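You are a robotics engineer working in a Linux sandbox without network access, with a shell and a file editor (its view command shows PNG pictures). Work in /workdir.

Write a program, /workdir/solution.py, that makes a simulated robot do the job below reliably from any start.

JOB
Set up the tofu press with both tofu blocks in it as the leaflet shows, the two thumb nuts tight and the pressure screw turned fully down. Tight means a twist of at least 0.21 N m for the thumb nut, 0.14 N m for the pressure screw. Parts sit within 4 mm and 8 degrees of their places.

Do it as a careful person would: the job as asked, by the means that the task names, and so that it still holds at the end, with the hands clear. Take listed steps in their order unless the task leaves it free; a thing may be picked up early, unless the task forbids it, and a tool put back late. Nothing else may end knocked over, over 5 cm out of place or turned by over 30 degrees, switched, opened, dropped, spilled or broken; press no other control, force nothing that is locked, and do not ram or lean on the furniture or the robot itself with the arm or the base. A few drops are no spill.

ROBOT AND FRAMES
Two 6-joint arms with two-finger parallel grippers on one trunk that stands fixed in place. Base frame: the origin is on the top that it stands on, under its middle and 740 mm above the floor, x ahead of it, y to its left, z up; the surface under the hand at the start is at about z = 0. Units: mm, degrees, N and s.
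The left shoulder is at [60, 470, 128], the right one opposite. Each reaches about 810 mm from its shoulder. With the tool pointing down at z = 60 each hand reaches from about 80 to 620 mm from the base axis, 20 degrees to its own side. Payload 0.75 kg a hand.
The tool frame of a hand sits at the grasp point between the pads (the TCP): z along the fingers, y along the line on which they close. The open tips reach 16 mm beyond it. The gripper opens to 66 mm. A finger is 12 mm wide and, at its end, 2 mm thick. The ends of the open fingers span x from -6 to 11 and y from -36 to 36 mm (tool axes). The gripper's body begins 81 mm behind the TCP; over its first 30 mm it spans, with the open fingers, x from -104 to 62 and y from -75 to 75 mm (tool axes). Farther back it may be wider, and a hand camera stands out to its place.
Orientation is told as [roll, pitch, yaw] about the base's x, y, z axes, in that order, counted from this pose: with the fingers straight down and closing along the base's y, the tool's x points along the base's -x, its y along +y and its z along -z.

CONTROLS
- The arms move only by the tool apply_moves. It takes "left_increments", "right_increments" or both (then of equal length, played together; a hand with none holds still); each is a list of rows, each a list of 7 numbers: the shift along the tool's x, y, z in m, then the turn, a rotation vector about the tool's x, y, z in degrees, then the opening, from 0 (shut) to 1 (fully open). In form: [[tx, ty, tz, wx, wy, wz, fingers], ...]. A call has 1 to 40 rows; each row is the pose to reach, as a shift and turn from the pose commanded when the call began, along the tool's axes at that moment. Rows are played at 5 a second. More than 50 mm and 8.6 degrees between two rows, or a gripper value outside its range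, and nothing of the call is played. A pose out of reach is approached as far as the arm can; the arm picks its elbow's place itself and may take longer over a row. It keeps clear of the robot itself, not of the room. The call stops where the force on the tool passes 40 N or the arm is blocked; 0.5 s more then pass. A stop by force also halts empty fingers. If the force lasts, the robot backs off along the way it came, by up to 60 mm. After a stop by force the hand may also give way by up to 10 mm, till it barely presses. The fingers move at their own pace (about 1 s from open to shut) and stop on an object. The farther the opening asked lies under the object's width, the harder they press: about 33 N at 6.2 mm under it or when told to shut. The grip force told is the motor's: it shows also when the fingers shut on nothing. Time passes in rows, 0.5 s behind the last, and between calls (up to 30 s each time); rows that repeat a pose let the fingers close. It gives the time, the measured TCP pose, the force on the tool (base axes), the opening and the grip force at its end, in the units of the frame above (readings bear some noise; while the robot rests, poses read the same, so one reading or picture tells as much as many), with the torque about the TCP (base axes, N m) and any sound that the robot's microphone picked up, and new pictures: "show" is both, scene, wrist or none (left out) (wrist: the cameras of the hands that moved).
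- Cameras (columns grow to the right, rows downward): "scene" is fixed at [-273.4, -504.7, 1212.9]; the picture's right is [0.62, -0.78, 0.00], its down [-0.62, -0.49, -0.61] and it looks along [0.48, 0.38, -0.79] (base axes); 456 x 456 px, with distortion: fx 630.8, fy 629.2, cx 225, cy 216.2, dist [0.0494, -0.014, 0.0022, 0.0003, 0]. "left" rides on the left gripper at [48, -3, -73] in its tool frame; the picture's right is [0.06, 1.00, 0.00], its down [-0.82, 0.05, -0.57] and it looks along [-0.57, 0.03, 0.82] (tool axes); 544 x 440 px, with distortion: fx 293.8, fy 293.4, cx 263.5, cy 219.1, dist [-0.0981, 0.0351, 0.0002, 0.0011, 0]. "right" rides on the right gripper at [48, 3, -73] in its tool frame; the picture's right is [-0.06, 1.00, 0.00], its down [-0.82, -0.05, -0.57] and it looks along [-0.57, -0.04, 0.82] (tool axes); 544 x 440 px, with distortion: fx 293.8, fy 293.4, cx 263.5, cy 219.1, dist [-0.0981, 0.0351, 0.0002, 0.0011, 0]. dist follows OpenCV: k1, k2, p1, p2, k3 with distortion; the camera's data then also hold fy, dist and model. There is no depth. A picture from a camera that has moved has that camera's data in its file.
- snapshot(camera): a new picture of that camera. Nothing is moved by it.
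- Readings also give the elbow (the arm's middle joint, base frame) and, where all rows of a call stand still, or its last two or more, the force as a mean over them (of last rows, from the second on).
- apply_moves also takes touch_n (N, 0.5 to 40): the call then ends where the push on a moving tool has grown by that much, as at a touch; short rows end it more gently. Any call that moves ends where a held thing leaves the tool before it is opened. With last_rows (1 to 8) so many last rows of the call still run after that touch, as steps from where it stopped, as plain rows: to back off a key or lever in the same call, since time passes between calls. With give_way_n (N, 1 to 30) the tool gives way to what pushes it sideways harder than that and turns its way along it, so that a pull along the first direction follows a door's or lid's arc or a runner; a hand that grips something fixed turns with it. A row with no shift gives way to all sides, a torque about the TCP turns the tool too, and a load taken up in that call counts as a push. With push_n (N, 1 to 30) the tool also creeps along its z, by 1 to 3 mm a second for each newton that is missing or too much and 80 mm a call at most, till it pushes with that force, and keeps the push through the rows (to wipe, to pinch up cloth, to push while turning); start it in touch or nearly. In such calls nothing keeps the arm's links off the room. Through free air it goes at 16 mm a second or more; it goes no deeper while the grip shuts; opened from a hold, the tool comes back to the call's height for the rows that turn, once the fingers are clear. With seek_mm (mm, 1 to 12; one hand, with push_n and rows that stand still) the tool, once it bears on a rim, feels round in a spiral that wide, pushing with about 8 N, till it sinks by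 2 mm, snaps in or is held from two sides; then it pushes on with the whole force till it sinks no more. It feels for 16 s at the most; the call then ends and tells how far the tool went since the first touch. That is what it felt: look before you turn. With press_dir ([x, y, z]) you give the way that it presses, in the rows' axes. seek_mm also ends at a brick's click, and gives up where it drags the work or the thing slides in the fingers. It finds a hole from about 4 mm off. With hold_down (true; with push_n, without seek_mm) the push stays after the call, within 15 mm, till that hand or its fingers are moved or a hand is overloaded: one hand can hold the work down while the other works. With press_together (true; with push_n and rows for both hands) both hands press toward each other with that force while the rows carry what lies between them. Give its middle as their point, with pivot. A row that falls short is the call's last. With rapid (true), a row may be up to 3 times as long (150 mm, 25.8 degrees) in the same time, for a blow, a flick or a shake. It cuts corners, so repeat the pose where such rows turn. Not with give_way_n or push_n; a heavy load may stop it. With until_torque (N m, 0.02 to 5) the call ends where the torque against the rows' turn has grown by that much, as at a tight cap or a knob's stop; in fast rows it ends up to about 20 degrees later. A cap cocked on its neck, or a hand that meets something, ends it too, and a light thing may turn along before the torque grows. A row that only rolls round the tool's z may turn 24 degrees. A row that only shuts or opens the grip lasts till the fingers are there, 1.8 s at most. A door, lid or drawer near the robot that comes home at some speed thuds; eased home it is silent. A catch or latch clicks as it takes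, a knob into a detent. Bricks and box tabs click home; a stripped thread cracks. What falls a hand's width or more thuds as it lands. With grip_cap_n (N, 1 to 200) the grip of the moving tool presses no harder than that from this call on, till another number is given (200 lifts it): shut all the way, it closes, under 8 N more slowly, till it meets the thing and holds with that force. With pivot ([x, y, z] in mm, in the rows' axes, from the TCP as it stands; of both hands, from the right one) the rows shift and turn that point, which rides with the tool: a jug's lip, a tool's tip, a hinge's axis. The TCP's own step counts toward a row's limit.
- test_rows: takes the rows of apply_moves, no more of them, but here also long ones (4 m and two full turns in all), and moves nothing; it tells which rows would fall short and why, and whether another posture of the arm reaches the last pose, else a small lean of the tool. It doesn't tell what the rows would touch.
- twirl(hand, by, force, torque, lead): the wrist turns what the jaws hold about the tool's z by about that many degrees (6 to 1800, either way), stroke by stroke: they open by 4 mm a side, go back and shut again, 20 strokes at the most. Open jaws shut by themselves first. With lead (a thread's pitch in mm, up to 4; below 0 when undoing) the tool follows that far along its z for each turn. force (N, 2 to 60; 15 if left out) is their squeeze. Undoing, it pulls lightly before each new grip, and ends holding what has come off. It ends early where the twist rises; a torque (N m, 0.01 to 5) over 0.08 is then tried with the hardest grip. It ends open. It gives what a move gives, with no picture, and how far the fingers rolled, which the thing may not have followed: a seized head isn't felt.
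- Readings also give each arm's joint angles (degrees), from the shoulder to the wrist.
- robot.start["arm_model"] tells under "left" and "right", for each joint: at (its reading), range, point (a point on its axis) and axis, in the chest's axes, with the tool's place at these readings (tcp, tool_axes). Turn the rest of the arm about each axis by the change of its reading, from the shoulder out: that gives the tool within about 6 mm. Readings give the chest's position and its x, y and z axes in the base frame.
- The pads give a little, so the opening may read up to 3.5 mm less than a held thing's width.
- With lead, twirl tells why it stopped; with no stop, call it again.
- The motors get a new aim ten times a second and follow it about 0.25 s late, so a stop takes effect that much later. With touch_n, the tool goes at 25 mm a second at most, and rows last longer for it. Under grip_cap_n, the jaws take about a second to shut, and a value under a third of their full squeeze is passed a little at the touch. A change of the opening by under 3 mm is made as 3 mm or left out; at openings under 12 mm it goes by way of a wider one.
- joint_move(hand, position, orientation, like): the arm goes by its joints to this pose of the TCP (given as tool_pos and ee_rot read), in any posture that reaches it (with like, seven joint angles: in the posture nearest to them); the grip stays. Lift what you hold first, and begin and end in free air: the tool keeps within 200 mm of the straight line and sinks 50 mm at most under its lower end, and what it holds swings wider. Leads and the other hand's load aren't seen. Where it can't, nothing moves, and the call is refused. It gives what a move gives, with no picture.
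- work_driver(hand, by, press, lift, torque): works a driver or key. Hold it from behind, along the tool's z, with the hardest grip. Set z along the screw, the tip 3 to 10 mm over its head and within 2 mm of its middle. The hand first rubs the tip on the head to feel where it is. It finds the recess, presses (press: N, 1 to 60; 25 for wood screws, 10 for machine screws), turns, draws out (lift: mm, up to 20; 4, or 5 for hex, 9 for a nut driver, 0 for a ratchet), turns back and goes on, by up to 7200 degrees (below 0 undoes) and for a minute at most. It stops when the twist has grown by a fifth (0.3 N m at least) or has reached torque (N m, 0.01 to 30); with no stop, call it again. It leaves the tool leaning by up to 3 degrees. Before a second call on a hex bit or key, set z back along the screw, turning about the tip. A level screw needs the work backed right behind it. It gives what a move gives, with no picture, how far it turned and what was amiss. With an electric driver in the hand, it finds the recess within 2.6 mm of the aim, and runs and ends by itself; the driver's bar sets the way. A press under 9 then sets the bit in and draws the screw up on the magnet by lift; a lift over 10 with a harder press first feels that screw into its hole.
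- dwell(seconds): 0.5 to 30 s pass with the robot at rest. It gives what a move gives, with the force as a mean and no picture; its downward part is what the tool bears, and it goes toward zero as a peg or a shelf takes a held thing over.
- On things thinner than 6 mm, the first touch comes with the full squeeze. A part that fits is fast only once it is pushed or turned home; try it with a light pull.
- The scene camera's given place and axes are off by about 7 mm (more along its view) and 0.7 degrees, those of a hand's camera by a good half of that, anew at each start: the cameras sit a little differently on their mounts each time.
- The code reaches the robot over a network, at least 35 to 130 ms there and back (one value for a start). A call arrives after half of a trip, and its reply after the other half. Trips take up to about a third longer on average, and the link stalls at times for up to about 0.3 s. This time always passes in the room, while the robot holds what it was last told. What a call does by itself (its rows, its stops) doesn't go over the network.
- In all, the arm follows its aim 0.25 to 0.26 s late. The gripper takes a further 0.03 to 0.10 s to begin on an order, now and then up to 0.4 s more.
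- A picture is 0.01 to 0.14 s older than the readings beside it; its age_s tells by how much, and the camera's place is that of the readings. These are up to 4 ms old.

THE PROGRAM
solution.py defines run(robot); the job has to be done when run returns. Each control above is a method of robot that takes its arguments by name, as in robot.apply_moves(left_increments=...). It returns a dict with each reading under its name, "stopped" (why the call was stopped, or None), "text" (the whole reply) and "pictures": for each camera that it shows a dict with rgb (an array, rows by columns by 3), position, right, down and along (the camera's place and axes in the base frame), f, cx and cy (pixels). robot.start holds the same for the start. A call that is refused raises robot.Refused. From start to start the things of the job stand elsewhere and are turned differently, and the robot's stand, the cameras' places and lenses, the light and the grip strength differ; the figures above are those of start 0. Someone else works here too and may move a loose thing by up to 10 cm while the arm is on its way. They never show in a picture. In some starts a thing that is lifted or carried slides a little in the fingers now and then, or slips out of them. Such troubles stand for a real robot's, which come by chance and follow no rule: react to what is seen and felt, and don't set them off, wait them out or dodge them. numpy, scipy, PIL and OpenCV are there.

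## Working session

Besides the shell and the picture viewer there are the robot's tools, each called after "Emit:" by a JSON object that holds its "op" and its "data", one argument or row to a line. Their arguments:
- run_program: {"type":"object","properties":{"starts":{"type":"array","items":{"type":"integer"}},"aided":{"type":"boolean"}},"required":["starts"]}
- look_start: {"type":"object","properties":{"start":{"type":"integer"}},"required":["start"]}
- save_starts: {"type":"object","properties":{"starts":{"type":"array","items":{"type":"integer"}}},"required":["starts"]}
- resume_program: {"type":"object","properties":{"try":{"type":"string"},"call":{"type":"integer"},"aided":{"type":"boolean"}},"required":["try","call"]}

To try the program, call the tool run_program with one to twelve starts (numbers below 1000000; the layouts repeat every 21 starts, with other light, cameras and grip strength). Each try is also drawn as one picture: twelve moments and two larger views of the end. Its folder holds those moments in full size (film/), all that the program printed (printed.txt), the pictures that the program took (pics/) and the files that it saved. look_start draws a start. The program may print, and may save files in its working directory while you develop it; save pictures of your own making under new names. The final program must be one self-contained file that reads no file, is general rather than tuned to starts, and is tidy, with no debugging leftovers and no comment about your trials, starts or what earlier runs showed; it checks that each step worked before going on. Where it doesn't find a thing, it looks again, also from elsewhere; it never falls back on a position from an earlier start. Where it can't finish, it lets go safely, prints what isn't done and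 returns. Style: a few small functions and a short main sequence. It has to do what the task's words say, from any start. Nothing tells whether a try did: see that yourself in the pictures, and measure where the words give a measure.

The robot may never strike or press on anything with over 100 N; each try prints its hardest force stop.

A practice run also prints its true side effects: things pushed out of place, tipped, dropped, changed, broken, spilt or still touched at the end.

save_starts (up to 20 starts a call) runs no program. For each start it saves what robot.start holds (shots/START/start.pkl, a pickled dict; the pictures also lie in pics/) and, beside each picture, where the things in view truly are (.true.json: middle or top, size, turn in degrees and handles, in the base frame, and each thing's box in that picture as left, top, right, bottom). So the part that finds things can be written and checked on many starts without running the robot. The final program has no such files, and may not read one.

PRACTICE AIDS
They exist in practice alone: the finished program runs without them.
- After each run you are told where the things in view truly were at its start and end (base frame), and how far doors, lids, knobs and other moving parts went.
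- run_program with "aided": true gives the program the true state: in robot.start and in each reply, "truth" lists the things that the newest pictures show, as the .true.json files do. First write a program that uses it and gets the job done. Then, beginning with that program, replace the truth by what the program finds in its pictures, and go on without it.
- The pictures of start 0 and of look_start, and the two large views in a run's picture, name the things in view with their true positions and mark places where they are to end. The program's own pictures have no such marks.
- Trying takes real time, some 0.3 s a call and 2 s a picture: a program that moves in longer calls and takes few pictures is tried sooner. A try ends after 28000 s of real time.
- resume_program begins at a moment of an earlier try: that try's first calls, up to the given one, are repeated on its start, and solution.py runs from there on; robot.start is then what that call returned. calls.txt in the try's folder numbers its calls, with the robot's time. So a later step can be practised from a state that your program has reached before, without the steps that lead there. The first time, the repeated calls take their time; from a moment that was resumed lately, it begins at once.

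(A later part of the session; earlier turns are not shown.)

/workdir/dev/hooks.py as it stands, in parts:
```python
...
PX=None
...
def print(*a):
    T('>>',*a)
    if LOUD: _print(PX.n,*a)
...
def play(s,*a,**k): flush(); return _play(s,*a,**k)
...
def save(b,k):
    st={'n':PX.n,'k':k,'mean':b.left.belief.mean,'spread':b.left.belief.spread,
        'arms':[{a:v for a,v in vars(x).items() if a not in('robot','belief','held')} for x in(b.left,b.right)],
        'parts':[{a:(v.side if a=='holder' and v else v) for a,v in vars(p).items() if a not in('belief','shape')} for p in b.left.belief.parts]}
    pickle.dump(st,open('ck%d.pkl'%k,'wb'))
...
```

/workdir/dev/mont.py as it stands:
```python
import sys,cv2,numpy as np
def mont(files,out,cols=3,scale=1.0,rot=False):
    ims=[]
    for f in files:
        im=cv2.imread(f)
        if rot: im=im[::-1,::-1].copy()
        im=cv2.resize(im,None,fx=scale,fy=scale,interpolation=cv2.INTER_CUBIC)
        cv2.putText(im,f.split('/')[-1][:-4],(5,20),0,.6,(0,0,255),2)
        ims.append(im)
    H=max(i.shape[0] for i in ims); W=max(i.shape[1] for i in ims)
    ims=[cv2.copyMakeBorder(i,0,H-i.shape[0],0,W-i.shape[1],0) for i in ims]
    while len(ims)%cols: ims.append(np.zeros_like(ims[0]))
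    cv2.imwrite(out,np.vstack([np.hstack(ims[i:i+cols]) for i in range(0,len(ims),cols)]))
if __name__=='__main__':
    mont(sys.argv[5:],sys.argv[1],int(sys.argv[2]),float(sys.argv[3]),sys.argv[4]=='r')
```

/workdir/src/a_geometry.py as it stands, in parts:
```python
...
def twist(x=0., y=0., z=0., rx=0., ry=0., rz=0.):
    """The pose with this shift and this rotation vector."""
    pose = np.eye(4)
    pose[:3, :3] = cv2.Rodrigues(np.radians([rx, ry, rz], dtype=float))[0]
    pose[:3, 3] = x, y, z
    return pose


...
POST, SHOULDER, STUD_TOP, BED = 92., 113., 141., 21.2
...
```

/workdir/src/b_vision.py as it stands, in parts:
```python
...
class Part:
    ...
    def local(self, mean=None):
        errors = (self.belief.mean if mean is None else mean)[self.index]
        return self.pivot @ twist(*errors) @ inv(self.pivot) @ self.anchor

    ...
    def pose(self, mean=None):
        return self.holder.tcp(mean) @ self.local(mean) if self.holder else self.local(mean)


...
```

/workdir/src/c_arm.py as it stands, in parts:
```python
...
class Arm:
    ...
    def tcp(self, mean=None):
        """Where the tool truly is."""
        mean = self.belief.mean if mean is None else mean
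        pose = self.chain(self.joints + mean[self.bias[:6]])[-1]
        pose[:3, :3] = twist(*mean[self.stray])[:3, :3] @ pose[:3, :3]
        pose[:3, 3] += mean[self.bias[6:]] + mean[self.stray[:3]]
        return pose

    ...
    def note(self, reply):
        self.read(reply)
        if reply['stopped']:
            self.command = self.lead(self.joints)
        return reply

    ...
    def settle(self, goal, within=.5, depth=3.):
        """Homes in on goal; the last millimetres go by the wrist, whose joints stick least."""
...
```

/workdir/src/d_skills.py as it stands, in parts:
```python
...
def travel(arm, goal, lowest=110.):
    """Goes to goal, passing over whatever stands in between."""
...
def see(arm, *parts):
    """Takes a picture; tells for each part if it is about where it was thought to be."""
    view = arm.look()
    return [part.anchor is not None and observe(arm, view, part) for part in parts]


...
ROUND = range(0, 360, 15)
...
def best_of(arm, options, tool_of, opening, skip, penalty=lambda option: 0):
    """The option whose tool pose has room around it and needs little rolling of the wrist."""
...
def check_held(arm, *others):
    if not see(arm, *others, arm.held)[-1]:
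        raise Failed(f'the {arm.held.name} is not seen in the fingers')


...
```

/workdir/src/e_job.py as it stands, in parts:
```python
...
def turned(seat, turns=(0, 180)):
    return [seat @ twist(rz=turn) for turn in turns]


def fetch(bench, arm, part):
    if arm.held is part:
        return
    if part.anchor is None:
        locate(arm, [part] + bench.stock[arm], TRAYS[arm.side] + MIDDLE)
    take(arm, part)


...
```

```bash
cd /workdir && cat src/e_job.py; cat dev/build.sh dev/hooks.py dev/ed.py dev/show.sh dev/e4.py
```

```text
# ---------------------------------------------------------------- the job

MIDDLE = ((300, 30), (230, -20), (380, 60))
TRAYS = {'left': ((350, 320), (430, 300), (260, 320), (350, 200), (350, 430)),
         'right': ((350, -270), (450, -250), (230, -230), (400, -370), (420, -140), (150, -200))}
POST_GOALS = np.array([[148., -10], [332., -12]])


class Bench:
    def __init__(self, robot):
        belief = Belief()
        self.left, self.right = Arm(robot, 'left', belief), Arm(robot, 'right', belief)
        self.base, self.pan, self.mold, self.plate, self.bar, self.screw, self.holder = (
            Part(belief, *kind) for kind in (
                ('base', BASE), ('drip pan', PAN), ('mold', MOLD), ('pressing plate', PLATE),
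                ('cross bar', BAR), ('pressure screw', SCREW), ('screw holder', HOLDER)))
        self.tofus, self.washers, self.nuts = (
            [Part(belief, *kind), Part(belief, *kind)] for kind in (
                ('tofu block', TOFU), ('washer', WASHER), ('thumb nut', NUT)))
        self.stock = {self.left: [self.pan, self.mold, *self.tofus],
                      self.right: [self.plate, self.bar, *self.washers, *self.nuts, self.screw, self.holder]}


def study_base(arm, base, rolls):
    """Looks at the base from several sides, which also teaches the arm's errors."""
    arm.grip = FULL
    locate(arm, [base], MIDDLE)
    for roll in rolls:
        travel(arm, viewpoint(arm, base.pose()[:2, 3], 215, roll), 200)
        if not see(arm, base)[0]:
            base.anchor = None
            locate(arm, [base], MIDDLE)


def posts_of(base):
    posts = apply(base.pose(), np.array([[-POST, 0, 0], [POST, 0, 0]]))[:, :2]
    return min(posts, posts[::-1], key=lambda pair: norm(pair - POST_GOALS, axis=1).sum())


def drag_post(arm, base, which):
    post = posts_of(base)[which]
    way = heading((post + POST_GOALS[which]) / 2 - arm.shoulder[:2])
    lean = twist(z=84, rz=way) @ twist(ry=-22) @ DOWN @ twist(-2, 0, -8)
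    travel(arm, twist(*post, 95) @ lean, 200)
    if not see(arm, base)[0]:
        return
    post, before = posts_of(base)[which], base.pose()
    arm.grip = 40
    arm.settle(twist(*post, 75) @ lean, 1.5, 5)
    arm.settle(twist(*post) @ lean, 1.5, 4)
    arm.fingers(0, grip_cap_n=200)
    arm.fingers(0)
    if arm.opening > 9:
        goal, extra = twist(*POST_GOALS[which]) @ lean, np.zeros(6)
        for _ in range(6):
            arm.move(goal, step=12, free=False, extra=extra)
            print('drag', (arm.tcp() - goal)[:3, 3], arm.last['left_ft_force'])
            if norm((arm.tcp() - goal)[:2, 3]) < 3:
                break
            extra += .55 * (arm.aim(goal) - arm.joints)
        arm.move(arm.tcp(), free=False)
    arm.fingers(40)
    arm.fingers(FULL)
    moved = (arm.tcp() @ inv(lean))[:2, 3]
    arm.move(twist(z=100) @ arm.tcp())
    base.anchor = None
    travel(arm, viewpoint(arm, (before[:2, 3] + (moved - post) / 2), 240), 200)
    locate(arm, [base], [before[:2, 3] + (moved - post) / 2, *MIDDLE])


def draw_base_near(bench):
    arm, base = bench.left, bench.base
    park(bench.right)
    study_base(arm, base, (70, -50))
    which = 0
    for _ in range(10):
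        misses = norm(posts_of(base) - POST_GOALS, axis=1)
        print('posts', posts_of(base).ravel())
        if misses.max() < 9:
            return
        which = which if misses[which] > 6 else 1 - which
        drag_post(arm, base, which)
        which = 1 - which
    raise Failed('the base could not be drawn within reach')


def turned(seat, turns=(0, 180)):
    return [seat @ twist(rz=turn) for turn in turns]


def fetch(bench, arm, part):
    if arm.held is part:
        return
    if part.anchor is None:
        locate(arm, [part] + bench.stock[arm], TRAYS[arm.side] + MIDDLE)
    take(arm, part)


def stack(bench, arm, part, targets, seats, entry, final):
    fetch(bench, arm, part)
    seat = insert(arm, targets, seats, entry, final)
    release(arm)
    confirm(arm, part, targets, seat)


def change_hands(bench):
    park(bench.left)
    study_base(bench.right, bench.base, (0, 80, -60))


def steps(b):
    left, right = b.left, b.right
    return [
        ('base', lambda: draw_base_near(b)),
        ('drip pan', lambda: stack(b, left, b.pan, [b.base], turned(twist(z=BED)), 9, 0)),
        ('mold', lambda: stack(b, left, b.mold, [b.base], turned(twist(z=BED + PAN_FLOOR)), 18, 0)),
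        ('first tofu block', lambda: stack(b, left, b.tofus[0], [b.base, b.mold], turned(twist(26, 0, MOLD_FLOOR)), 54, 8)),
        ('second tofu block', lambda: stack(b, left, b.tofus[1], [b.base, b.mold], turned(twist(-26, 0, MOLD_FLOOR)), 54, 8)),
        ('hands', lambda: change_hands(b)),
        ('pressing plate', lambda: stack(b, right, b.plate, [b.base, b.mold], turned(twist(z=MOLD_FLOOR + 40)), 16, 0)),
        ('cross bar', lambda: stack(b, right, b.bar, [b.base], turned(twist(z=SHOULDER)), 31, 0)),
        ('first washer', lambda: stack(b, right, b.washers[0], [b.bar, b.base], turned(twist(POST, 0, SHOULDER + 16), ROUND), 15, 4)),
        ('second washer', lambda: stack(b, right, b.washers[1], [b.bar, b.base], turned(twist(-POST, 0, SHOULDER + 16), ROUND), 15, 4)),
    ]


def recover(arm):
    """Gets the hand clear, keeping a part only if it is still seen in the fingers."""
    if arm.held is None:
        arm.fingers(min(arm.opening + 12, FULL))
    if arm.tcp()[2, 3] < 200:
        arm.move(twist(z=50) @ arm.tcp(), step=15)
    if arm.held and not (grips(arm, arm.held) and see(arm, arm.held)[0]):
        part = arm.held
        release(arm)
        part.anchor = None


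def manage(bench, name, step):
    for _ in range(4):
        try:
            step()
            return True
        except Failed as why:
            print(f'{name}: {why}')
            for arm in (bench.left, bench.right):
                recover(arm)
    return False


def run(robot):
    bench = Bench(robot)
    for name, step in steps(bench):
        if not manage(bench, name, step):
            break
#!/bin/bash
# usage: build.sh [stop] [resume.pkl] [extra.py]
cd /workdir; cat src/[a-e]_*.py > solution.py
echo "STOP=${1:-99}; RESUME='${2:+/workdir/$2}'; LOUD=${LOUD:-1}" >> solution.py
cat dev/hooks.py $3 >> solution.py
[ -n "$2" ] && python3 -c "import pickle;print('resume at call',pickle.load(open('$2','rb'))['n'])"
python3 -m py_compile solution.py

# ================= development hooks
import pickle, traceback, time, os
np.set_printoptions(precision=1,suppress=True,linewidth=200)
exec(open('/workdir/dev/viz.py').read())
class Proxy:
    def __init__(s,r): s.r=r; s.n=0; s.start=r.start; s.truth=[]; s.out=open('trace.txt','w')
    def __getattr__(s,k):
        f=getattr(s.r,k)
        def g(**kw):
            s.n+=1; rep=f(**kw); s.truth=rep.get('truth') or s.truth
            if k=='snapshot': s.pic=rep['pictures'][kw['camera']]
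            elif k=='test_rows': T('test',rep['text'][:90])
            else:
                h=kw.get('hand') or ('left' if 'left_increments' in kw else 'right')
                extra=[l for l in rep['text'].split('\n') if not l.startswith(('t:','stops so','left_','right_','chest','left joints','right joints'))]
                T(k[:5],h[0],np.array(rep[h+'_tool_pos']),'F',np.array(rep[h+'_ft_force']),'M',rep[h+'_moment'][2],'op',rep[h+'_opening'],rep[h+'_grasp_force'],{a:b for a,b in kw.items() if 'incr' not in a and a!='hand'} or '',*extra)
            return rep
        return g
PX=None
def T(*a): _print(PX.n,*a,file=PX.out,flush=True)
_print=print
def print(*a):
    T('>>',*a)
    if LOUD: _print(PX.n,*a)
_read=Arm.read
def read(s,rep): s.last={k:v for k,v in rep.items() if k.startswith(s.side)}; _read(s,rep)
Arm.read=read
_observe=observe; SEEN=[]
def observe(arm,view,part):
    part.quality=(); b4=part.local(); ok=_observe(arm,view,part)
    T('   obs',part.name,ok,*['%.2f'%q for q in part.quality],'shift',between(b4,part.local()),'at',part.pose()[:3,3]); return ok
_search=search
def search(arm,view,shape,*a):
    r=_search(arm,view,shape,*a); T('   search',[k for k,v in globals().items() if v is shape][0],round(r[0],2),r[1][:3,3]); return r
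_look=Arm.look; LAST=[]
def flush():
    while LAST:
        arm,view,n,pic,truth=LAST.pop(); pickle.dump(dict(n=n,pic=pic,truth=truth,side=arm.side,cam=arm.camera(),tcp=arm.tcp(),mount=arm.mount,opening=arm.opening,parts=[(p.name,p.pose(),bool(p.holder)) for p in arm.belief.parts if p.anchor is not None]),open('l%04d.pkl'%n,'wb')); cv2.imwrite('v%04d.jpg'%n,draw(arm,view,arm.belief.parts,1.5),[1,85])
def look(s):
    flush(); v=_look(s); LAST.append((s,v,PX.n,PX.pic,PX.truth)); return v
Arm.look=look
_play=Arm.play
def play(s,*a,**k): flush(); return _play(s,*a,**k)
Arm.play=play
NAMES='BASE PAN MOLD TOFU PLATE BAR WASHER NUT SCREW HOLDER'.split()
def save(b,k):
    st={'n':PX.n,'k':k,'mean':b.left.belief.mean,'spread':b.left.belief.spread,
        'arms':[{a:v for a,v in vars(x).items() if a not in('robot','belief','held')} for x in(b.left,b.right)],
        'parts':[{a:(v.side if a=='holder' and v else v) for a,v in vars(p).items() if a not in('belief','shape')} for p in b.left.belief.parts]}
    pickle.dump(st,open('ck%d.pkl'%k,'wb'))
def load(path):
    st=pickle.load(open(path,'rb')); PX.start=pickle.load(open('/workdir/shots/0/start.pkl','rb')); b=Bench(PX); B=b.left.belief
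    B.mean,B.spread=st['mean'],st['spread']
    for x,d in zip((b.left,b.right),st['arms']): vars(x).update(d)
    for p,d in zip(B.parts,st['parts']):
        vars(p).update(d)
        if p.holder: p.holder=getattr(b,p.holder); p.holder.held=p
    PX.n=st['n']; return b,st['k']
def run(robot):
    global PX; PX=Proxy(robot)
    b,k0=load(RESUME) if RESUME else (Bench(PX),0)
    try:
        for k,(name,step) in list(enumerate(steps(b)))[k0:STOP]:
            save(b,k); print('== step',k,name)
            if not manage(b,name,step): break
        save(b,STOP); print('== end')
        if 'after' in globals(): after(b)
    except Exception: _print(PX.n,traceback.format_exc()[-700:])
    flush()
A='/workdir/src/a_geometry.py';B='/workdir/src/b_vision.py';C='/workdir/src/c_arm.py';D='/workdir/src/d_skills.py';J='/workdir/src/e_job.py';H='/workdir/dev/hooks.py'
def sub(f,a,b,n=1):
    s=open(f).read(); assert s.count(a)>=1,(f,a); open(f,'w').write(s.replace(a,b) if n==0 else s.replace(a,b,n))
def cut(f,a,b,new):
    s=open(f).read(); i=s.index(a); j=s.index(b,i) if b else len(s); open(f,'w').write(s[:i]+new+s[j:])
#!/bin/bash
# show.sh run cols scale n1 n2 ...
r=$1; c=$2; s=$3; shift 3; f=""; for n in "$@"; do f="$f runs/$r/$(printf 'v%04d.jpg' $n)"; done
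python3 dev/mont.py dev/m1.png $c $s n $f
def trim(arm,goal,dz,gain=1.):
    x,y,z,*lean,roll=between(arm.tcp(),goal)*gain
    p=arm.tcp()@twist(0,0,-WRIST,*np.degrees([-y,x])/WRIST,roll)@twist(z=WRIST)
    return twist(z=-dz)@p
def step(arm,pose,big):
    arm.command=arm.lead(arm.joints); q=arm.aim(pose); d=q-arm.joints
    arm.ways=np.where(abs(d)>STILL,np.sign(d),arm.ways)
    arm.play([arm.lead(q)]*big)
def after(b):
    arm=b.right; rng=np.random.default_rng(0); np.set_printoptions(precision=2)
    for name,dz,n,gain,rows in (('5x5',5,5,1,1),('4x6',4,6,.8,2),('3x8',3,8,.7,1)):
        E=[]
        for k in range(9):
            goal=twist(*[(148,-10),(240,-10),(332,-10)][k%3]+rng.normal(size=2)*3,160,rz=rng.choice([0,60,-10,90]))@DOWN
            arm.move(twist(*rng.normal(size=2)*25,60)@goal); arm.move(twist(z=dz*n+2)@goal); e=[]
            for i in range(n):
                step(arm,trim(arm,goal,dz,gain),rows); r=between(arm.tcp(),goal); e.append([np.hypot(*r[:2]),abs(r[5]),r[2],norm(r[3:5])])
            E.append(e)
        E=np.array(E); _print(name,'lat mean',E[...,0].mean(0),'max',E[...,0].max(0),'roll',E[...,1].mean(0),'z',E[:,-1,2].mean().round(1),E[:,-1,2].std().round(1),'lean',E[:,-1,3].max().round(2))
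```

View /workdir/start0/pics/000_scene.png

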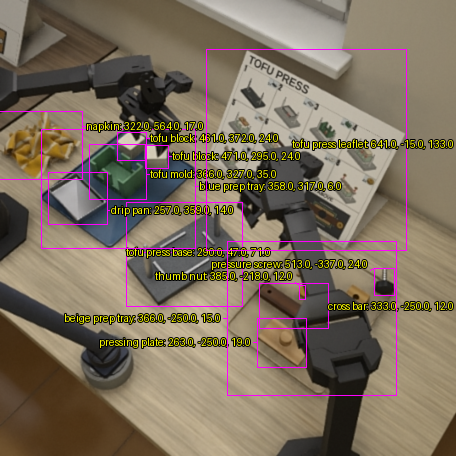

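```bash
cd /workdir && ls runs/017_start1 | head -30; ls runs/017_start1/film; tail -50 runs/017_start1/trace.txt | cut -c1-220; cat runs/018_start1/trace.txt | cut -c1-200 | tail -35
```

```text
calls.txt
ck0.pkl
ck1.pkl
ck2.pkl
ck3.pkl
ck4.pkl
ck5.pkl
ck6.pkl
ck7.pkl
ck8.pkl
film
film.png
l0003.pkl
l0005.pkl
l0007.pkl
l0009.pkl
l0011.pkl
l0013.pkl
l0015.pkl
l0017.pkl
l0019.pkl
l0036.pkl
l0038.pkl
l0053.pkl
l0055.pkl
l0058.pkl
l0060.pkl
l0070.pkl
l0073.pkl
l0075.pkl
00_0s.png
01_26s.png
02_52s.png
03_77s.png
04_105s.png
05_138s.png
06_163s.png
07_210s.png
08_261s.png
09_326s.png
10_428s.png
11_501s.png
311 apply r [228.5  -0.9 168.4] F [1.  3.1 1.5] M 0.05 op 31.5 33.0 
312 apply r [227.8  -3.2 167.8] F [-1.3 -4.7 -1.4] M 0.09 op 31.5 32.9 
313 apply r [229.3  -1.3 167.3] F [-0.5 -3.2 -0.5] M -0.01 op 31.5 32.4 
314 apply r [227.5  -1.4 167.2] F [-0.4 -3.9 -1.7] M -0.06 op 31.5 32.8 
315 apply r [227.4  -1.4 167.1] F [-1.4 -3.9 -1.5] M -0.04 op 31.5 32.6 
316 apply r [228.9  -1.1 167. ] F [ 0.5 -1.7 -0.4] M 0.06 op 31.5 33.0 
317 apply r [228.2  -1.7 167.1] F [-1.5 -5.4 -2. ] M 0.06 op 31.5 33.0 
318 apply r [228.7   0.3 163.5] F [2.  1.5 2.9] M 0.08 op 31.5 33.0 
318 >> entered -1.0 [0.5 1.9]
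319 apply r [227.4  -0.2 176.2] F [-2.  -1.6 -4.3] M -0.06 op 31.5 32.8 
320    obs base True 0.00 0.65 0.65 0.36 1.00 84.00 shift [-0.  0.  0. -0.  0. -0.] at [235.7  -8.7   0.4]
320    obs cross bar True 0.00 0.72 0.75 0.62 0.76 135.00 shift [ 0.  0. -0.  0.  0.  0.] at [234.4  -7.2 156.3]
321 apply r [229.2  -0.5 169.3] F [-0.6  1.8  2. ] M -0.03 op 31.5 33.0 
322 apply r [228.8  -1.7 166.8] F [0.3 1.3 1.1] M -0.05 op 31.5 33.0 
323 apply r [228.5  -2.8 166. ] F [0.4 0.9 0.8] M 0.06 op 31.5 32.4 
324 apply r [228.9  -1.7 165.8] F [0.4 2.1 0.3] M 0.02 op 31.5 32.5 
325 apply r [227.5  -1.7 165.1] F [-2.7 -5.7 -1.8] M -0.07 op 31.5 32.8 
326 apply r [229.7  -1.3 167.8] F [3.2 7.3 0.2] M 0.04 op 31.5 32.6 
327 apply r [228.   -1.2 169. ] F [3.5 7.6 1.1] M -0.06 op 31.5 32.5 
328 apply r [227.8  -1.6 169.1] F [3.  8.3 0.9] M -0.06 op 31.5 32.7 
329 apply r [227.9  -1.4 168.6] F [3.8 9.9 0.7] M 0.07 op 31.5 33.3 
330 apply r [228.4  -3.5 168.4] F [-0.1 -2.7 -4.2] M 0.06 op 31.5 32.7 
331 apply r [228.9  -1.2 164. ] F [3.4 6.9 0.8] M 0.06 op 31.5 33.0 
331 >> entered -0.5 [0.6 0.4]
332 apply r [227.4  -1.1 172. ] F [-2.6 -7.1 -3.3] M -0.07 op 31.5 32.9 
333    obs base True 0.00 0.65 0.65 0.35 1.00 83.00 shift [-0. -0.  0. -0.  0. -0.] at [235.7  -8.7   0.4]
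333    obs cross bar True 0.00 0.71 0.72 0.57 0.80 135.00 shift [ 0.  0. -0.  0.  0.  0.] at [234.1  -8.  152. ]
334 apply r [228.   -0.6 169.5] F [-0.4  1.   2.2] M 0.05 op 31.5 33.3 
335 apply r [228.4  -3.4 168.1] F [-1.7 -4.  -2. ] M 0.01 op 31.5 33.1 
336 apply r [229.4  -1.8 167.2] F [-0.7 -2.  -0.3] M -0.04 op 31.5 32.5 
337 apply r [227.8  -2.1 165.8] F [-2.4 -7.8 -3.6] M 0.01 op 31.5 32.5 
338 apply r [228.6  -0.7 165.4] F [-1.  -1.8 -1.3] M 0.07 op 31.5 32.2 
339 apply r [227.9  -2.7 165.5] F [-2.9 -7.7 -2.9] M -0.05 op 31.5 33.3 
340 apply r [228.4  -1.3 165.6] F [-1.1 -3.2 -0.4] M 0.07 op 31.5 32.7 
341 apply r [228.5  -0.5 165.5] F [-0.3  1.8  0.6] M 0.06 op 31.5 32.7 
342 apply r [228.5  -1.6 165.1] F [1.9 4.6 1.5] M 0.08 op 31.5 33.1 
343 apply r [228.8  -1.  161.5] F [-0.8  1.2  4.2] M 0.04 op 31.5 32.9 
343 >> entered -3.0 [0.4 0.8]
344 apply r [229.5  -1.3 139.4] F [0.  0.8 1.9] M 0.0 op 31.5 33.1 
345 apply r [229.1  -2.2 138.5] F [0.4 0.6 2.4] M -0.08 op 31.5 33.3 
346 apply r [229.2  -1.7 134.8] F [0.6 2.4 3.5] M -0.07 op 31.5 32.9 
346 >> lowered 1.3 [0.8 0.2]
347 apply r [229.3  -2.4 133.1] F [-0.9 -2.9 -0.1] M 0.0 op 42.4 0.0 
348 apply r [229.3  -2.4 132.9] F [-0.9 -3.8  0.6] M 0.0 op 42.4 0.1 
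349 apply r [229.5  -1.6 178.3] F [-3.8 -8.2 -3.4] M -0.05 op 42.4 0.0 
350 apply r [229.6  -1.5 178.4] F [-2.8 -7.4 -2.5] M -0.05 op 66.0 0.1 
351    obs base True 0.00 0.68 0.68 0.51 0.96 157.00 shift [-0. -0. -0.  0.  0. -0.] at [235.7  -8.7   0.4]
351    obs cross bar True 0.00 0.74 0.77 0.65 0.91 136.00 shift [0.9 0.2 0.4 0.  0.1 0.2] at [236.   -8.4 113.8]
351 >> cross bar off [ 1.   0.2  0.4 -0.   0.1  0.2]
351 >> == end
0 >> == end
1 apply r [150.1 -24.1 218.7] F [-2.1 -8.1 -3.1] M -0.04 op 66.0 0.1 
2 apply r [149.4  -9.4 190.1] F [0.3 1.6 1. ] M 0.07 op 66.0 0.1 
3 apply r [147.  -10.  182.9] F [0.3 0.8 1.4] M -0.03 op 66.0 0.1 
4 apply r [148.1 -10.6 179.6] F [0.7 0.9 2.4] M 0.06 op 66.0 0.0 
5 apply r [148.2  -9.6 174. ] F [1.4 1.9 2.1] M 0.07 op 66.0 0.0 
6 apply r [148.3 -10.4 170.2] F [0.4 1.3 2.4] M 0.06 op 66.0 0.1 
7 apply r [148.3 -11.1 161.7] F [1.7 3.2 0.8] M -0.08 op 66.0 0.1 
8 apply r [264.6 -24.7 220.9] F [-4.  -9.3 -4.6] M 0.09 op 66.0 0.1 
9 apply r [241.2  -6.  188.7] F [-0.5  0.6  2.3] M 0.04 op 66.0 0.0 
10 apply r [241.1  -6.  184.1] F [3.1 6.6 2.1] M -0.04 op 66.0 0.1 
11 apply r [241.2  -5.5 178.6] F [4.  8.4 2.6] M 0.0 op 66.0 0.1 
12 apply r [241.2  -6.2 174.6] F [3.4 7.9 2.5] M 0.04 op 66.0 0.1 
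13 apply r [241.1  -5.9 166.8] F [3.1 8.9 1.7] M -0.07 op 66.0 0.0 
14 apply r [241.2  -5.9 162.3] F [3.3 9.3 2.2] M -0.05 op 66.0 0.0 
15 apply r [269.1 -18.4 220.5] F [-4.7 -9.7 -4.9] M 0.08 op 66.0 0.1 
16 apply r [330.2 -12.2 187.2] F [ -6.7 -11.5  -4.5] M -0.11 op 66.0 0.1 
17 apply r [328.5 -10.  181.3] F [ 6.6 10.7  3.6] M -0.06 op 66.0 0.0 
18 apply r [327.5 -12.  173.7] F [ 6.5 12.5  3.7] M -0.03 op 66.0 0.0 
19 apply r [328.  -11.5 171.8] F [4.5 8.5 2.1] M -0.03 op 66.0 0.0 
20 apply r [329.8 -12.3 164.5] F [ 7.4 11.6  2.8] M 0.07 op 66.0 0.1 
21 apply r [328.2 -12.8 160.2] F [ 2.1  3.2 -0.1] M -0.09 op 66.0 0.0 
22 apply r [130.6 -20.9 219.4] F [ 0.1  2.5 -2.1] M 0.07 op 66.0 0.0 
23 apply r [144.8  -9.8 192.3] F [-1.  -0.6  1.2] M 0.01 op 66.0 0.0 
24 apply r [144.3 -12.8 184.8] F [1.2 3.9 2.4] M -0.06 op 66.0 0.0 
25 apply r [144.4 -12.5 181.5] F [0.  3.2 2.3] M -0.05 op 66.0 0.1 
26 apply r [144.8 -12.4 175.7] F [-0.4  2.5  2.8] M -0.04 op 66.0 0.1 
27 apply r [144.1 -12.7 168.2] F [0.4 3.1 1.5] M -0.06 op 66.0 0.0 
28 apply r [144.3 -12.1 165.6] F [1.2 1.5 1.6] M 0.08 op 66.0 0.0 
29 apply r [275.7 -26.3 220.1] F [ -6.3 -13.7  -4.8] M -0.12 op 66.0 0.1 
30 apply r [272.2 -16.  205.4] F [ 5.1 -6.3 13.6] M -0.71 op 66.0 0.2 
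```

```bash
cd /workdir && LOUD=1 dev/build.sh 10 runs/017_start1/ck8.pkl; cat dev/viz.py dev/tr.py; head -c 1500 runs/017_start1/calls.txt | head -5
```

```text
resume at call 351
def draw(arm,view,parts,z=2,extra=()):
    im=cv2.resize(np.clip(view.image**(1/2.2)*255,0,255).astype(np.uint8)[:,:,::-1],None,fx=z,fy=z,interpolation=cv2.INTER_CUBIC)
    into=inv(arm.camera())
    for sh,T,col in [(p.look(),p.pose(),(255,0,255)) for p in parts if p.anchor is not None]+[(s,T,(0,200,0)) for s,T in extra]:
        M=into@T; P=apply(M,sh.seen_from(M).points); ok=view.free[view.cells(P)]>0
        for o in parts:
            if o.anchor is not None and o.look() is not sh:
                N=inv(into@o.pose()); ok&=~o.shape.hides(N[:3,3],apply(N,P))
        for p in view.pixels(P[ok]): cv2.circle(im,tuple(np.round(((p+.5)*z-.5)*16).astype(int)),int(7*z),col,-1,cv2.LINE_AA,4)
    return im
def tile(ims,cols,out):
    H=max(i.shape[0] for i in ims); W=max(i.shape[1] for i in ims)
    ims=[cv2.copyMakeBorder(i,0,H-i.shape[0],0,W-i.shape[1],0) for i in ims]
    while len(ims)%cols: ims.append(ims[0]*0)
    cv2.imwrite(out,np.vstack([np.hstack(ims[i:i+cols]) for i in range(0,len(ims),cols)]))
import pickle,sys,glob
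run=sys.argv[1]
for n in sys.argv[2:]:
    o=pickle.load(open('/workdir/runs/%s/l%04d.pkl'%(run,int(n)),'rb'))
    print(n,'; '.join('%s %s y%d t%d'%(t['name'][-9:],[int(c) for c in t['centre']],t['yaw'],t['tilt']) for t in o['truth'] if 'yaw' in t and not any(w in t['name'] for w in('tray','leaflet'))))
1 3.5 s apply_moves
2 7.6 s apply_moves
3 7.6 s snapshot
4 10.1 s apply_moves
5 10.2 s snapshot
```

Emit:
{"op": "resume_program", "data": {
  "try": "017_start1",
  "call": 351,
  "aided": true
}}

```text
start 1: the program ran to its end; ended at 577 s after 63 calls; force stops 0; side effects: none; picture: runs/019_start1/film.png
truly, at the start (base frame, mm): tofu press base middle [340.0, 75.0, 71.0], turned -12.0 degrees; drip pan middle [263.0, 399.0, 14.0], turned -94.0 degrees; tofu mold middle [366.0, 416.0, 35.0], turned -94.0 degrees; tofu block middle [355.0, 303.0, 24.0], turned 139.0 degrees; tofu block middle [458.0, 341.0, 24.0], turned -94.0 degrees; pressing plate middle [250.0, -147.0, 19.0], turned -78.0 degrees; cross bar middle [326.0, -201.0, 12.0], turned -89.0 degrees; nylon washer middle [423.0, -129.0, 15.0], turned -89.0 degrees; nylon washer middle [424.0, -189.0, 15.0], turned -89.0 degrees; thumb nut middle [377.0, -181.0, 12.0], turned 116.0 degrees; thumb nut middle [275.0, -237.0, 12.0], turned 100.0 degrees; pressure screw middle [386.0, -313.0, 24.0], turned -99.0 degrees; beige prep tray middle [359.0, -200.0, 15.0], turned -89.0 degrees; blue prep tray middle [358.0, 383.0, 6.0], turned -94.0 degrees; tofu press leaflet middle [643.0, 184.0, 133.0], turned -88.0 degrees
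truly, at the end (base frame, mm): tofu press base middle [232.0, -6.0, 71.0], turned 0.0 degrees; drip pan middle [233.0, -6.0, 32.0], turned 1.0 degrees; tofu mold middle [236.0, -8.0, 57.0], turned 0.0 degrees; tofu block middle [262.0, -8.0, 54.0], turned 180.0 degrees; tofu block middle [209.0, -8.0, 54.0], turned 0.0 degrees; pressing plate middle [237.0, -7.0, 89.0], turned 0.0 degrees; cross bar middle [233.0, -6.0, 120.0], turned -179.0 degrees; nylon washer middle [324.0, -5.0, 130.0], turned -50.0 degrees; nylon washer middle [141.0, -7.0, 130.0], turned -31.0 degrees; thumb nut middle [377.0, -181.0, 12.0], turned 116.0 degrees; thumb nut middle [275.0, -237.0, 12.0], turned 100.0 degrees; pressure screw middle [388.0, -313.0, 24.0], turned -9.0 degrees; blue prep tray middle [358.0, 383.0, 6.0], turned -94.0 degrees; napkin middle [322.0, 614.0, 17.0], its own corners [[263.0, 677.0, 1.0], [244.0, 537.0, 1.0], [401.0, 548.0, 1.0], [384.0, 694.0, 1.0]], 25% lying open; beige prep tray middle [359.0, -200.0, 15.0], turned -89.0 degrees
351 == step 8 first washer
368 entered -1.9 [ 0.5 -0.1]
375 entered -4.8 [-0.   0.1]
376 lowered 5.1 [0.3 0.2]
381 washer off [ 0.2  0.3  0.6 -0.  -0.1 -0.1]
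381 == step 9 second washer
408 entered -2.2 [0.2 0.2]
409 lowered 0.6 [-0.1  0.1]
414 washer off [ 0.3  0.   0.8  0.  -0.1 -0. ]
414 == end
```

```bash
cd /workdir && cat > dev/e5.py <<'EOF'
def zt(name):
    return [(np.array(t['centre']),t.get('yaw'),t.get('tilt')) for t in PX.truth if name in t['name']]
def after(b):
    arm=b.right; part=b.nuts[0]; targets=[b.bar,b.washers[0],b.base]
    fetch(b,arm,part)
    def goal(height, chosen=None):
        return twist(z=height) @ targets[-1].pose() @ (seat if chosen is None else chosen) @ inv(part.local())
    seats=turned(twist(POST,0,STUD_TOP),ROUND)
    seat = best_of(arm, seats, lambda seat: goal(10, seat), arm.opening, [])
    for above in (30, 8):
        travel(arm, goal(above))
        check_held(arm, *targets)
    arm.settle(goal(3.5), .3)
    print('over', (arm.tcp()-goal(0))[:3,3], arm.joints)
    save(b,20)
    r=arm.play([arm.command]*3,push_n=5,seek_mm=3)
    print(r['text'][-300:]); print('on', (arm.tcp()-goal(0))[:3,3])
    see(arm); print(zt('nut'))
    for k in range(4):
        r=arm.note(arm.robot.twirl(hand='right',by=720,force=15,torque=.33,lead=1.25))
        print(r['text'][:400]); print('at', (arm.tcp()-goal(0))[:3,3], arm.joints)
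        see(arm); print(zt('nut'))
EOF
LOUD=1 dev/build.sh 10 runs/019_start1/ck10.pkl dev/e5.py
```

```text
resume at call 414
```

Emit:
{"op": "resume_program", "data": {
  "try": "019_start1",
  "call": 414,
  "aided": true
}}

```text
start 1: the program ran to its end; ended at 669 s after 36 calls; force stops 0; side effects: none; picture: runs/020_start1/film.png
truly, at the start (base frame, mm): tofu press base middle [340.0, 75.0, 71.0], turned -12.0 degrees; drip pan middle [263.0, 399.0, 14.0], turned -94.0 degrees; tofu mold middle [366.0, 416.0, 35.0], turned -94.0 degrees; tofu block middle [355.0, 303.0, 24.0], turned 139.0 degrees; tofu block middle [458.0, 341.0, 24.0], turned -94.0 degrees; pressing plate middle [250.0, -147.0, 19.0], turned -78.0 degrees; cross bar middle [326.0, -201.0, 12.0], turned -89.0 degrees; nylon washer middle [423.0, -129.0, 15.0], turned -89.0 degrees; nylon washer middle [424.0, -189.0, 15.0], turned -89.0 degrees; thumb nut middle [377.0, -181.0, 12.0], turned 116.0 degrees; thumb nut middle [275.0, -237.0, 12.0], turned 100.0 degrees; pressure screw middle [386.0, -313.0, 24.0], turned -99.0 degrees; beige prep tray middle [359.0, -200.0, 15.0], turned -89.0 degrees; blue prep tray middle [358.0, 383.0, 6.0], turned -94.0 degrees; tofu press leaflet middle [643.0, 184.0, 133.0], turned -88.0 degrees
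truly, at the end (base frame, mm): tofu press base middle [234.0, -10.0, 71.0], turned -1.0 degrees; drip pan middle [235.0, -10.0, 32.0], turned -1.0 degrees; tofu mold middle [238.0, -12.0, 57.0], turned -2.0 degrees; tofu block middle [264.0, -12.0, 54.0], turned 178.0 degrees; tofu block middle [211.0, -10.0, 54.0], turned -2.0 degrees; pressing plate middle [239.0, -11.0, 89.0], turned -2.0 degrees; cross bar middle [235.0, -9.0, 120.0], turned 179.0 degrees; nylon washer middle [326.0, -12.0, 130.0], turned -52.0 degrees; nylon washer middle [143.0, -7.0, 130.0], turned -33.0 degrees; thumb nut middle [326.0, -12.0, 147.0], turned -23.0 degrees; thumb nut middle [275.0, -237.0, 12.0], turned 100.0 degrees; pressure screw middle [388.0, -313.0, 24.0], turned -9.0 degrees; beige prep tray middle [359.0, -200.0, 15.0], turned -89.0 degrees; blue prep tray middle [358.0, 383.0, 6.0], turned -94.0 degrees; napkin middle [322.0, 614.0, 17.0], its own corners [[263.0, 677.0, 1.0], [244.0, 537.0, 1.0], [401.0, 548.0, 1.0], [384.0, 694.0, 1.0]], 25% lying open; tofu press leaflet middle [643.0, 184.0, 133.0], turned -88.0 degrees
f: [170.0, -170.0]
the right tool went since the first touch: [1.5, -6.8, -0.5]
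chest position: [0.3, 0.0, 128.1]
chest axes: [[1.0, 0.0, 0.0], [0.0, 1.0, 0.0], [0.0, 0.0, 1.0]]
441 on [ 2.  -6.6 -2.7]
442 [(array([326., -12., 147.]), 127.0, 0), (array([ 275., -237.,   12.]), 100.0, 0)]
443 t: 658.6
left_tool_pos: [260.7, 431.7, 262.4]
left_ee_rot: [3.2, -1.5, -0.4]
left_ft_force: [-0.1, 0.3, -0.4]
left_moment: [0.01, -0.02, 0.01]
left_opening: 66.0
left_grasp_force: 0.0
left_joint angles: [14.2, -29.4, 0.0, 111.2, -3.5, 97.5, 13.3]
left_elbow: [-33.1, 493.0, 419.1]
right_tool_pos: [324.9, -6.5, 192.7]
right_ee_rot: [-1.6, -1.6, -115.2]
right_ft_force: [-3.5, -4.7, -3.5]
right_moment
443 at [ 1.6 -7.9 29.8] [ 59.7  45.6  25.6   1.6 110.6 175.5]
444 [(array([326., -12., 147.]), -23.0, 0), (array([ 275., -237.,   12.]), 100.0, 0)]
445 t: 663.9
left_tool_pos: [260.7, 431.7, 262.4]
left_ee_rot: [3.2, -1.5, -0.4]
left_ft_force: [0.0, 0.7, 0.1]
left_mean force: [0.09, -0.17, -0.17]
left_moment: [-0.02, 0.01, -0.01]
left_opening: 66.0
left_grasp_force: 0.1
left_joint angles: [14.2, -29.4, 0.0, 111.2, -3.5, 97.5, 13.3]
left_elbow: [-33.1, 493.0, 419.1]
right_tool_pos: [324.7, -7.2, 192.2]
right_ee_rot: [-1.6, -1.3, -115.2]
right_ft_f
445 at [ 1.3 -8.5 29.3] [ 59.7  44.3  28.1   1.6 109.  175.4]
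446 [(array([326., -12., 147.]), -23.0, 0), (array([ 275., -237.,   12.]), 100.0, 0)]
447 t: 666.1
left_tool_pos: [260.7, 431.7, 262.4]
left_ee_rot: [3.2, -1.5, -0.4]
left_ft_force: [0.3, -0.5, 0.4]
left_mean force: [0.13, 0.21, -0.07]
left_moment: [0.05, 0.02, -0.01]
left_opening: 66.0
left_grasp_force: 0.0
left_joint angles: [14.2, -29.4, 0.0, 111.2, -3.5, 97.5, 13.3]
left_elbow: [-33.1, 493.0, 419.1]
right_tool_pos: [324.8, -7.1, 192.7]
right_ee_rot: [-1.6, -1.2, -115.2]
right_ft_fo
447 at [ 1.4 -8.4 29.7] [ 59.7  44.3  28.    1.6 109.  175.4]
448 [(array([326., -12., 147.]), -23.0, 0), (array([ 275., -237.,   12.]), 100.0, 0)]
449 t: 668.4
left_tool_pos: [260.7, 431.7, 262.4]
left_ee_rot: [3.2, -1.5, -0.4]
left_ft_force: [0.5, 0.1, 0.2]
left_mean force: [0.05, -0.14, -0.18]
left_moment: [-0.04, -0.01, 0.02]
left_opening: 66.0
left_grasp_force: 0.1
left_joint angles: [14.2, -29.4, 0.0, 111.2, -3.5, 97.5, 13.3]
left_elbow: [-33.1, 493.0, 419.1]
right_tool_pos: [324.9, -7.1, 192.9]
right_ee_rot: [-1.6, -1.1, -115.2]
right_ft_f
449 at [ 1.5 -8.4 29.9] [ 59.7  44.1  28.2   1.6 108.8 175.4]
450 [(array([326., -12., 147.]), -23.0, 0), (array([ 275., -237.,   12.]), 100.0, 0)]
```

```bash
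cd /workdir && grep -v '^left\|^right_\|^chest' runs/020_start1/trace.txt | cut -c1-420 | grep -v '>> t:' | tail -75
```

```text
414 >> == end
415 test every row is in reach
416 apply r [ 378.4 -177.5   88.8] F [0.9 1.1 2.8] M -0.04 op 66.0 0.0 
417    obs thumb nut True 0.00 0.83 0.85 0.79 0.81 84.00 shift [ 0.  -0.  -0.1  0.1  0.   0.1] at [ 378.3 -184.2    5.5]
417    obs screw holder True 0.00 0.80 0.84 0.79 0.72 99.00 shift [ 0.4 -0.1  1.  -0.1  0.1  0.1] at [ 432.3 -269.2   -1.3]
418 apply r [ 375.3 -178.4   52.3] F [ 0.7 -0.9  3.3] M 0.01 op 66.0 0.0 
419    obs thumb nut True 0.00 0.77 0.78 0.67 0.78 84.00 shift [ 0.  -0.   0.  -0.   0.   0.1] at [ 378.3 -184.2    5.4]
419    obs screw holder True 0.00 0.68 0.70 0.69 0.52 53.00 shift [ 0.1  0.   0.2  0.  -0.1 -0.1] at [ 432.3 -269.1   -1.2]
420 apply r [ 376.2 -176.9   43.9] F [0.7 1.  2.3] M 0.02 op 42.0 0.1 
421 apply r [ 377.2 -176.4   27. ] F [-0.8  0.6  2.5] M 0.07 op 42.0 0.0 
422 apply r [ 377.1 -176.5   26.2] F [-0.9 -0.2  2.7] M 0.04 op 26.9 33.6 {'grip_cap_n': 200}
423 apply r [ 377.1 -176.5   26.1] F [-0.5 -0.4  3.6] M 0.02 op 26.9 32.8 
424 apply r [ 377.6 -177.    64.3] F [-1.4  0.  -2.4] M -0.09 op 26.9 33.1 
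425    obs thumb nut True 0.00 0.66 0.68 0.58 0.58 60.00 shift [ 0.7  0.5 -0.7  1.8 -2.4  0. ] at [ 379.5 -184.4   43.1]
426 test every row is in reach
427 apply r [319.5  -0.3 194.8] F [-4.5 -8.6 -3.7] M -0.07 op 26.9 33.2 
428    obs cross bar True 0.00 0.68 0.66 0.49 0.91 122.00 shift [ 0.  0.  0. -0.  0. -0.] at [235.4  -8.2 114. ]
428    obs washer True 0.00 0.73 0.76 0.37 0.80 10.00 shift [-0.1 -0.1  0.1 -0.  -0.   0.1] at [326.6  -7.9 130.3]
428    obs base True 0.00 0.65 0.66 0.50 0.97 98.00 shift [ 0.  0. -0.  0.  0. -0.] at [235.3  -8.7   0.2]
428    obs thumb nut True 0.00 0.74 0.75 0.67 0.76 60.00 shift [ 0.1  0.1 -0.2  0.1 -0.1 -0. ] at [323.2  -9.5 173.6]
429 apply r [322.9   2.9 165.3] F [ 6.8 13.1  2.3] M 0.04 op 26.9 33.1 
430    obs cross bar True 0.00 0.60 0.61 0.45 0.83 92.00 shift [-0. -0.  0. -0. -0. -0.] at [235.3  -8.2 114. ]
430    obs washer False shift [-0. -0.  0.  0.  0. -0.] at [326.6  -7.9 130.3]
430    obs base True 0.00 0.61 0.62 0.50 0.96 88.00 shift [-0.  0. -0.  0.  0.  0.] at [235.3  -8.7   0.2]
430    obs thumb nut True 0.00 0.75 0.77 0.70 0.79 60.00 shift [-0.  -0.  -0.  -0.1  0.1 -0.1] at [326.6  -6.4 144.3]
431 apply r [322.1  -0.5 168.4] F [-2.5 -4.7 -3.7] M -0.03 op 26.9 32.9 
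432 apply r [323.7   2.6 164.3] F [ 6.8 11.8  1.7] M 0.08 op 26.9 33.3 
433 apply r [323.3   0.9 164.6] F [ 3.   5.3 -0.5] M -0.02 op 26.9 32.8 
434 apply r [322.6   1.3 164.2] F [ 6.9 12.3  2.3] M -0.07 op 26.9 33.2 
435 apply r [322.7   1.3 163.9] F [ 6.2 12.1  2.4] M 0.04 op 26.9 33.5 
436 apply r [323.8   0.9 163.9] F [ 6.4 11.9  1.5] M 0.01 op 26.9 33.2 
437 apply r [323.8   0.7 164.2] F [ 6.9 13.9  2.4] M -0.04 op 26.9 33.2 
438 apply r [323.    0.8 163.8] F [ 6.9 12.3  3.2] M -0.06 op 26.9 32.5 
439 apply r [322.4   0.2 163.8] F [-0.9 -1.9 -3.3] M 0.04 op 26.9 32.9 
440 apply r [323.    0.9 164.3] F [ 1.3  2.3 -0.4] M 0.09 op 26.9 32.9 
440 >> over [-0.1 -0.3  1.5] [ 60.4  44.8  32.8   1.1 104.5  -1.5]
441 apply r [325.   -5.5 160.2] F [-5.1 -7.5 -3. ] M 0.07 op 26.9 33.1 {'push_n': 5, 'seek_mm': 3} the right tool went since the first touch: [1.5, -6.8, -0.5]
441 >> [59.8, 39.2, 0.0, 43.7, 1.2, 96.8, -1.6]
right joints allow a turn about the tool's z of: [170.0, -170.0]
the right tool went since the first touch: [1.5, -6.8, -0.5]
441 >> on [ 2.  -6.6 -2.7]
442 >> [(array([326., -12., 147.]), 127.0, 0), (array([ 275., -237.,   12.]), 100.0, 0)]
443 twirl r [324.9  -6.5 192.7] F [-3.5 -4.7 -3.5] M -0.02 op 66.0 0.0 {'by': 720, 'force': 15, 'torque': 0.33, 'lead': 1.25} stopped: the force on the tool changed by as much as was asked; the commanded pose is now the measured one fingers rolled: 150.0 strokes: 2
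443 >> at [ 1.6 -7.9 29.8] [ 59.7  45.6  25.6   1.6 110.6 175.5]
444 >> [(array([326., -12., 147.]), -23.0, 0), (array([ 275., -237.,   12.]), 100.0, 0)]
445 twirl r [324.7  -7.2 192.2] F [-2.5 -5.2 -4.2] M 0.01 op 0.0 16.5 {'by': 720, 'force': 15, 'torque': 0.33, 'lead': 1.25} fingers rolled: 0.0 strokes: 0 stopped: the jaws are shut, and hold nothing
445 >> at [ 1.3 -8.5 29.3] [ 59.7  44.3  28.1   1.6 109.  175.4]
446 >> [(array([326., -12., 147.]), -23.0, 0), (array([ 275., -237.,   12.]), 100.0, 0)]
447 twirl r [324.8  -7.1 192.7] F [-2.5 -2.9 -2.9] M -0.04 op 0.0 16.5 {'by': 720, 'force': 15, 'torque': 0.33, 'lead': 1.25} fingers rolled: 0.0 strokes: 0 stopped: the jaws are shut, and hold nothing
447 >> at [ 1.4 -8.4 29.7] [ 59.7  44.3  28.    1.6 109.  175.4]
448 >> [(array([326., -12., 147.]), -23.0, 0), (array([ 275., -237.,   12.]), 100.0, 0)]
449 twirl r [324.9  -7.1 192.9] F [-1.3 -2.7 -2.3] M 0.0 op 0.0 16.2 {'by': 720, 'force': 15, 'torque': 0.33, 'lead': 1.25} fingers rolled: 0.0 strokes: 0 stopped: the jaws are shut, and hold nothing
449 >> at [ 1.5 -8.4 29.9] [ 59.7  44.1  28.2   1.6 108.8 175.4]
450 >> [(array([326., -12., 147.]), -23.0, 0), (array([ 275., -237.,   12.]), 100.0, 0)]
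```

```bash
cd /workdir && ls runs/020_start1/v*.jpg; dev/show.sh 020_start1 2 0.8 431 433 442 444
```

```text
runs/020_start1/v0417.jpg
runs/020_start1/v0419.jpg
runs/020_start1/v0425.jpg
runs/020_start1/v0428.jpg
runs/020_start1/v0430.jpg
runs/020_start1/v0442.jpg
runs/020_start1/v0444.jpg
runs/020_start1/v0446.jpg
runs/020_start1/v0448.jpg
runs/020_start1/v0450.jpg[ WARN:0@0.009] global loadsave.cpp:275 findDecoder imread_('runs/020_start1/v0431.jpg'): can't open/read file: check file path/integrity
Traceback (most recent call last):
  File "/workdir/dev/mont.py", line 15, in <module>
    mont(sys.argv[5:],sys.argv[1],int(sys.argv[2]),float(sys.argv[3]),sys.argv[4]=='r')
    ~~~~^^^^^^^^^^^^^^^^^^^^^^^^^^^^^^^^^^^^^^^^^^^^^^^^^^^^^^^^^^^^^^^^^^^^^^^^^^^^^^^
  File "/workdir/dev/mont.py", line 7, in mont
    im=cv2.resize(im,None,fx=scale,fy=scale,interpolation=cv2.INTER_CUBIC)
cv2.error: OpenCV(4.12.0) /io/opencv/modules/imgproc/src/resize.cpp:4208: error: (-215:Assertion failed) !ssize.empty() in function 'resize'
```

```bash
cd /workdir && dev/show.sh 020_start1 2 0.8 428 430 442 444; python3 dev/tr.py 020_start1 428 430 442 444; sed -n '435,450p' runs/020_start1/calls.txt
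```

```text
428 ress base [232, -6, 71] y0 t0; drip pan [233, -6, 32] y1 t0; tofu mold [236, -8, 57] y0 t0; ofu block [262, -8, 54] y180 t0; ofu block [209, -8, 54] y0 t0; ing plate [237, -7, 89] y0 t0; cross bar [233, -6, 120] y-179 t0; on washer [324, -5, 130] y-50 t0; on washer [141, -7, 130] y-31 t0; thumb nut [320, -8, 181] y130 t2; thumb nut [275, -237, 12] y100 t0; ure screw [388, -313, 24] y-9 t90
430 ress base [232, -6, 71] y0 t0; drip pan [233, -6, 32] y1 t0; tofu mold [236, -8, 57] y0 t0; ofu block [262, -8, 54] y180 t0; ofu block [209, -8, 54] y0 t0; ing plate [237, -7, 89] y0 t0; cross bar [233, -6, 120] y-179 t0; on washer [324, -5, 130] y-50 t0; on washer [141, -7, 130] y-31 t0; thumb nut [324, -5, 152] y129 t3; thumb nut [275, -237, 12] y100 t0; ure screw [388, -313, 24] y-9 t90
442 ress base [234, -10, 71] y-1 t0; drip pan [235, -10, 32] y-1 t0; tofu mold [238, -12, 57] y-2 t0; ofu block [264, -12, 54] y178 t0; ofu block [211, -10, 54] y-2 t0; ing plate [239, -11, 89] y-2 t0; cross bar [235, -9, 120] y179 t0; on washer [326, -11, 130] y-52 t0; on washer [143, -7, 130] y-33 t0; thumb nut [326, -12, 147] y127 t0; thumb nut [275, -237, 12] y100 t0; ure screw [388, -313, 24] y-9 t90
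444 ress base [234, -10, 71] y-1 t0; drip pan [235, -10, 32] y-1 t0; tofu mold [238, -12, 57] y-2 t0; ofu block [264, -12, 54] y178 t0; ofu block [211, -10, 54] y-2 t0; ing plate [239, -11, 89] y-2 t0; cross bar [235, -9, 120] y179 t0; on washer [326, -12, 130] y-52 t0; on washer [143, -7, 130] y-33 t0; thumb nut [326, -12, 147] y-23 t0; thumb nut [275, -237, 12] y100 t0; ure screw [388, -313, 24] y-9 t90
435 601.3 s apply_moves
436 602.3 s apply_moves
437 603.3 s apply_moves
438 604.3 s apply_moves
439 605.3 s apply_moves
440 606.3 s apply_moves
441 624.1 s apply_moves
442 624.1 s snapshot
443 658.6 s twirl
444 658.8 s snapshot
445 663.9 s twirl
446 664.0 s snapshot
447 666.1 s twirl
448 666.3 s snapshot
449 668.4 s twirl
450 668.5 s snapshot
```

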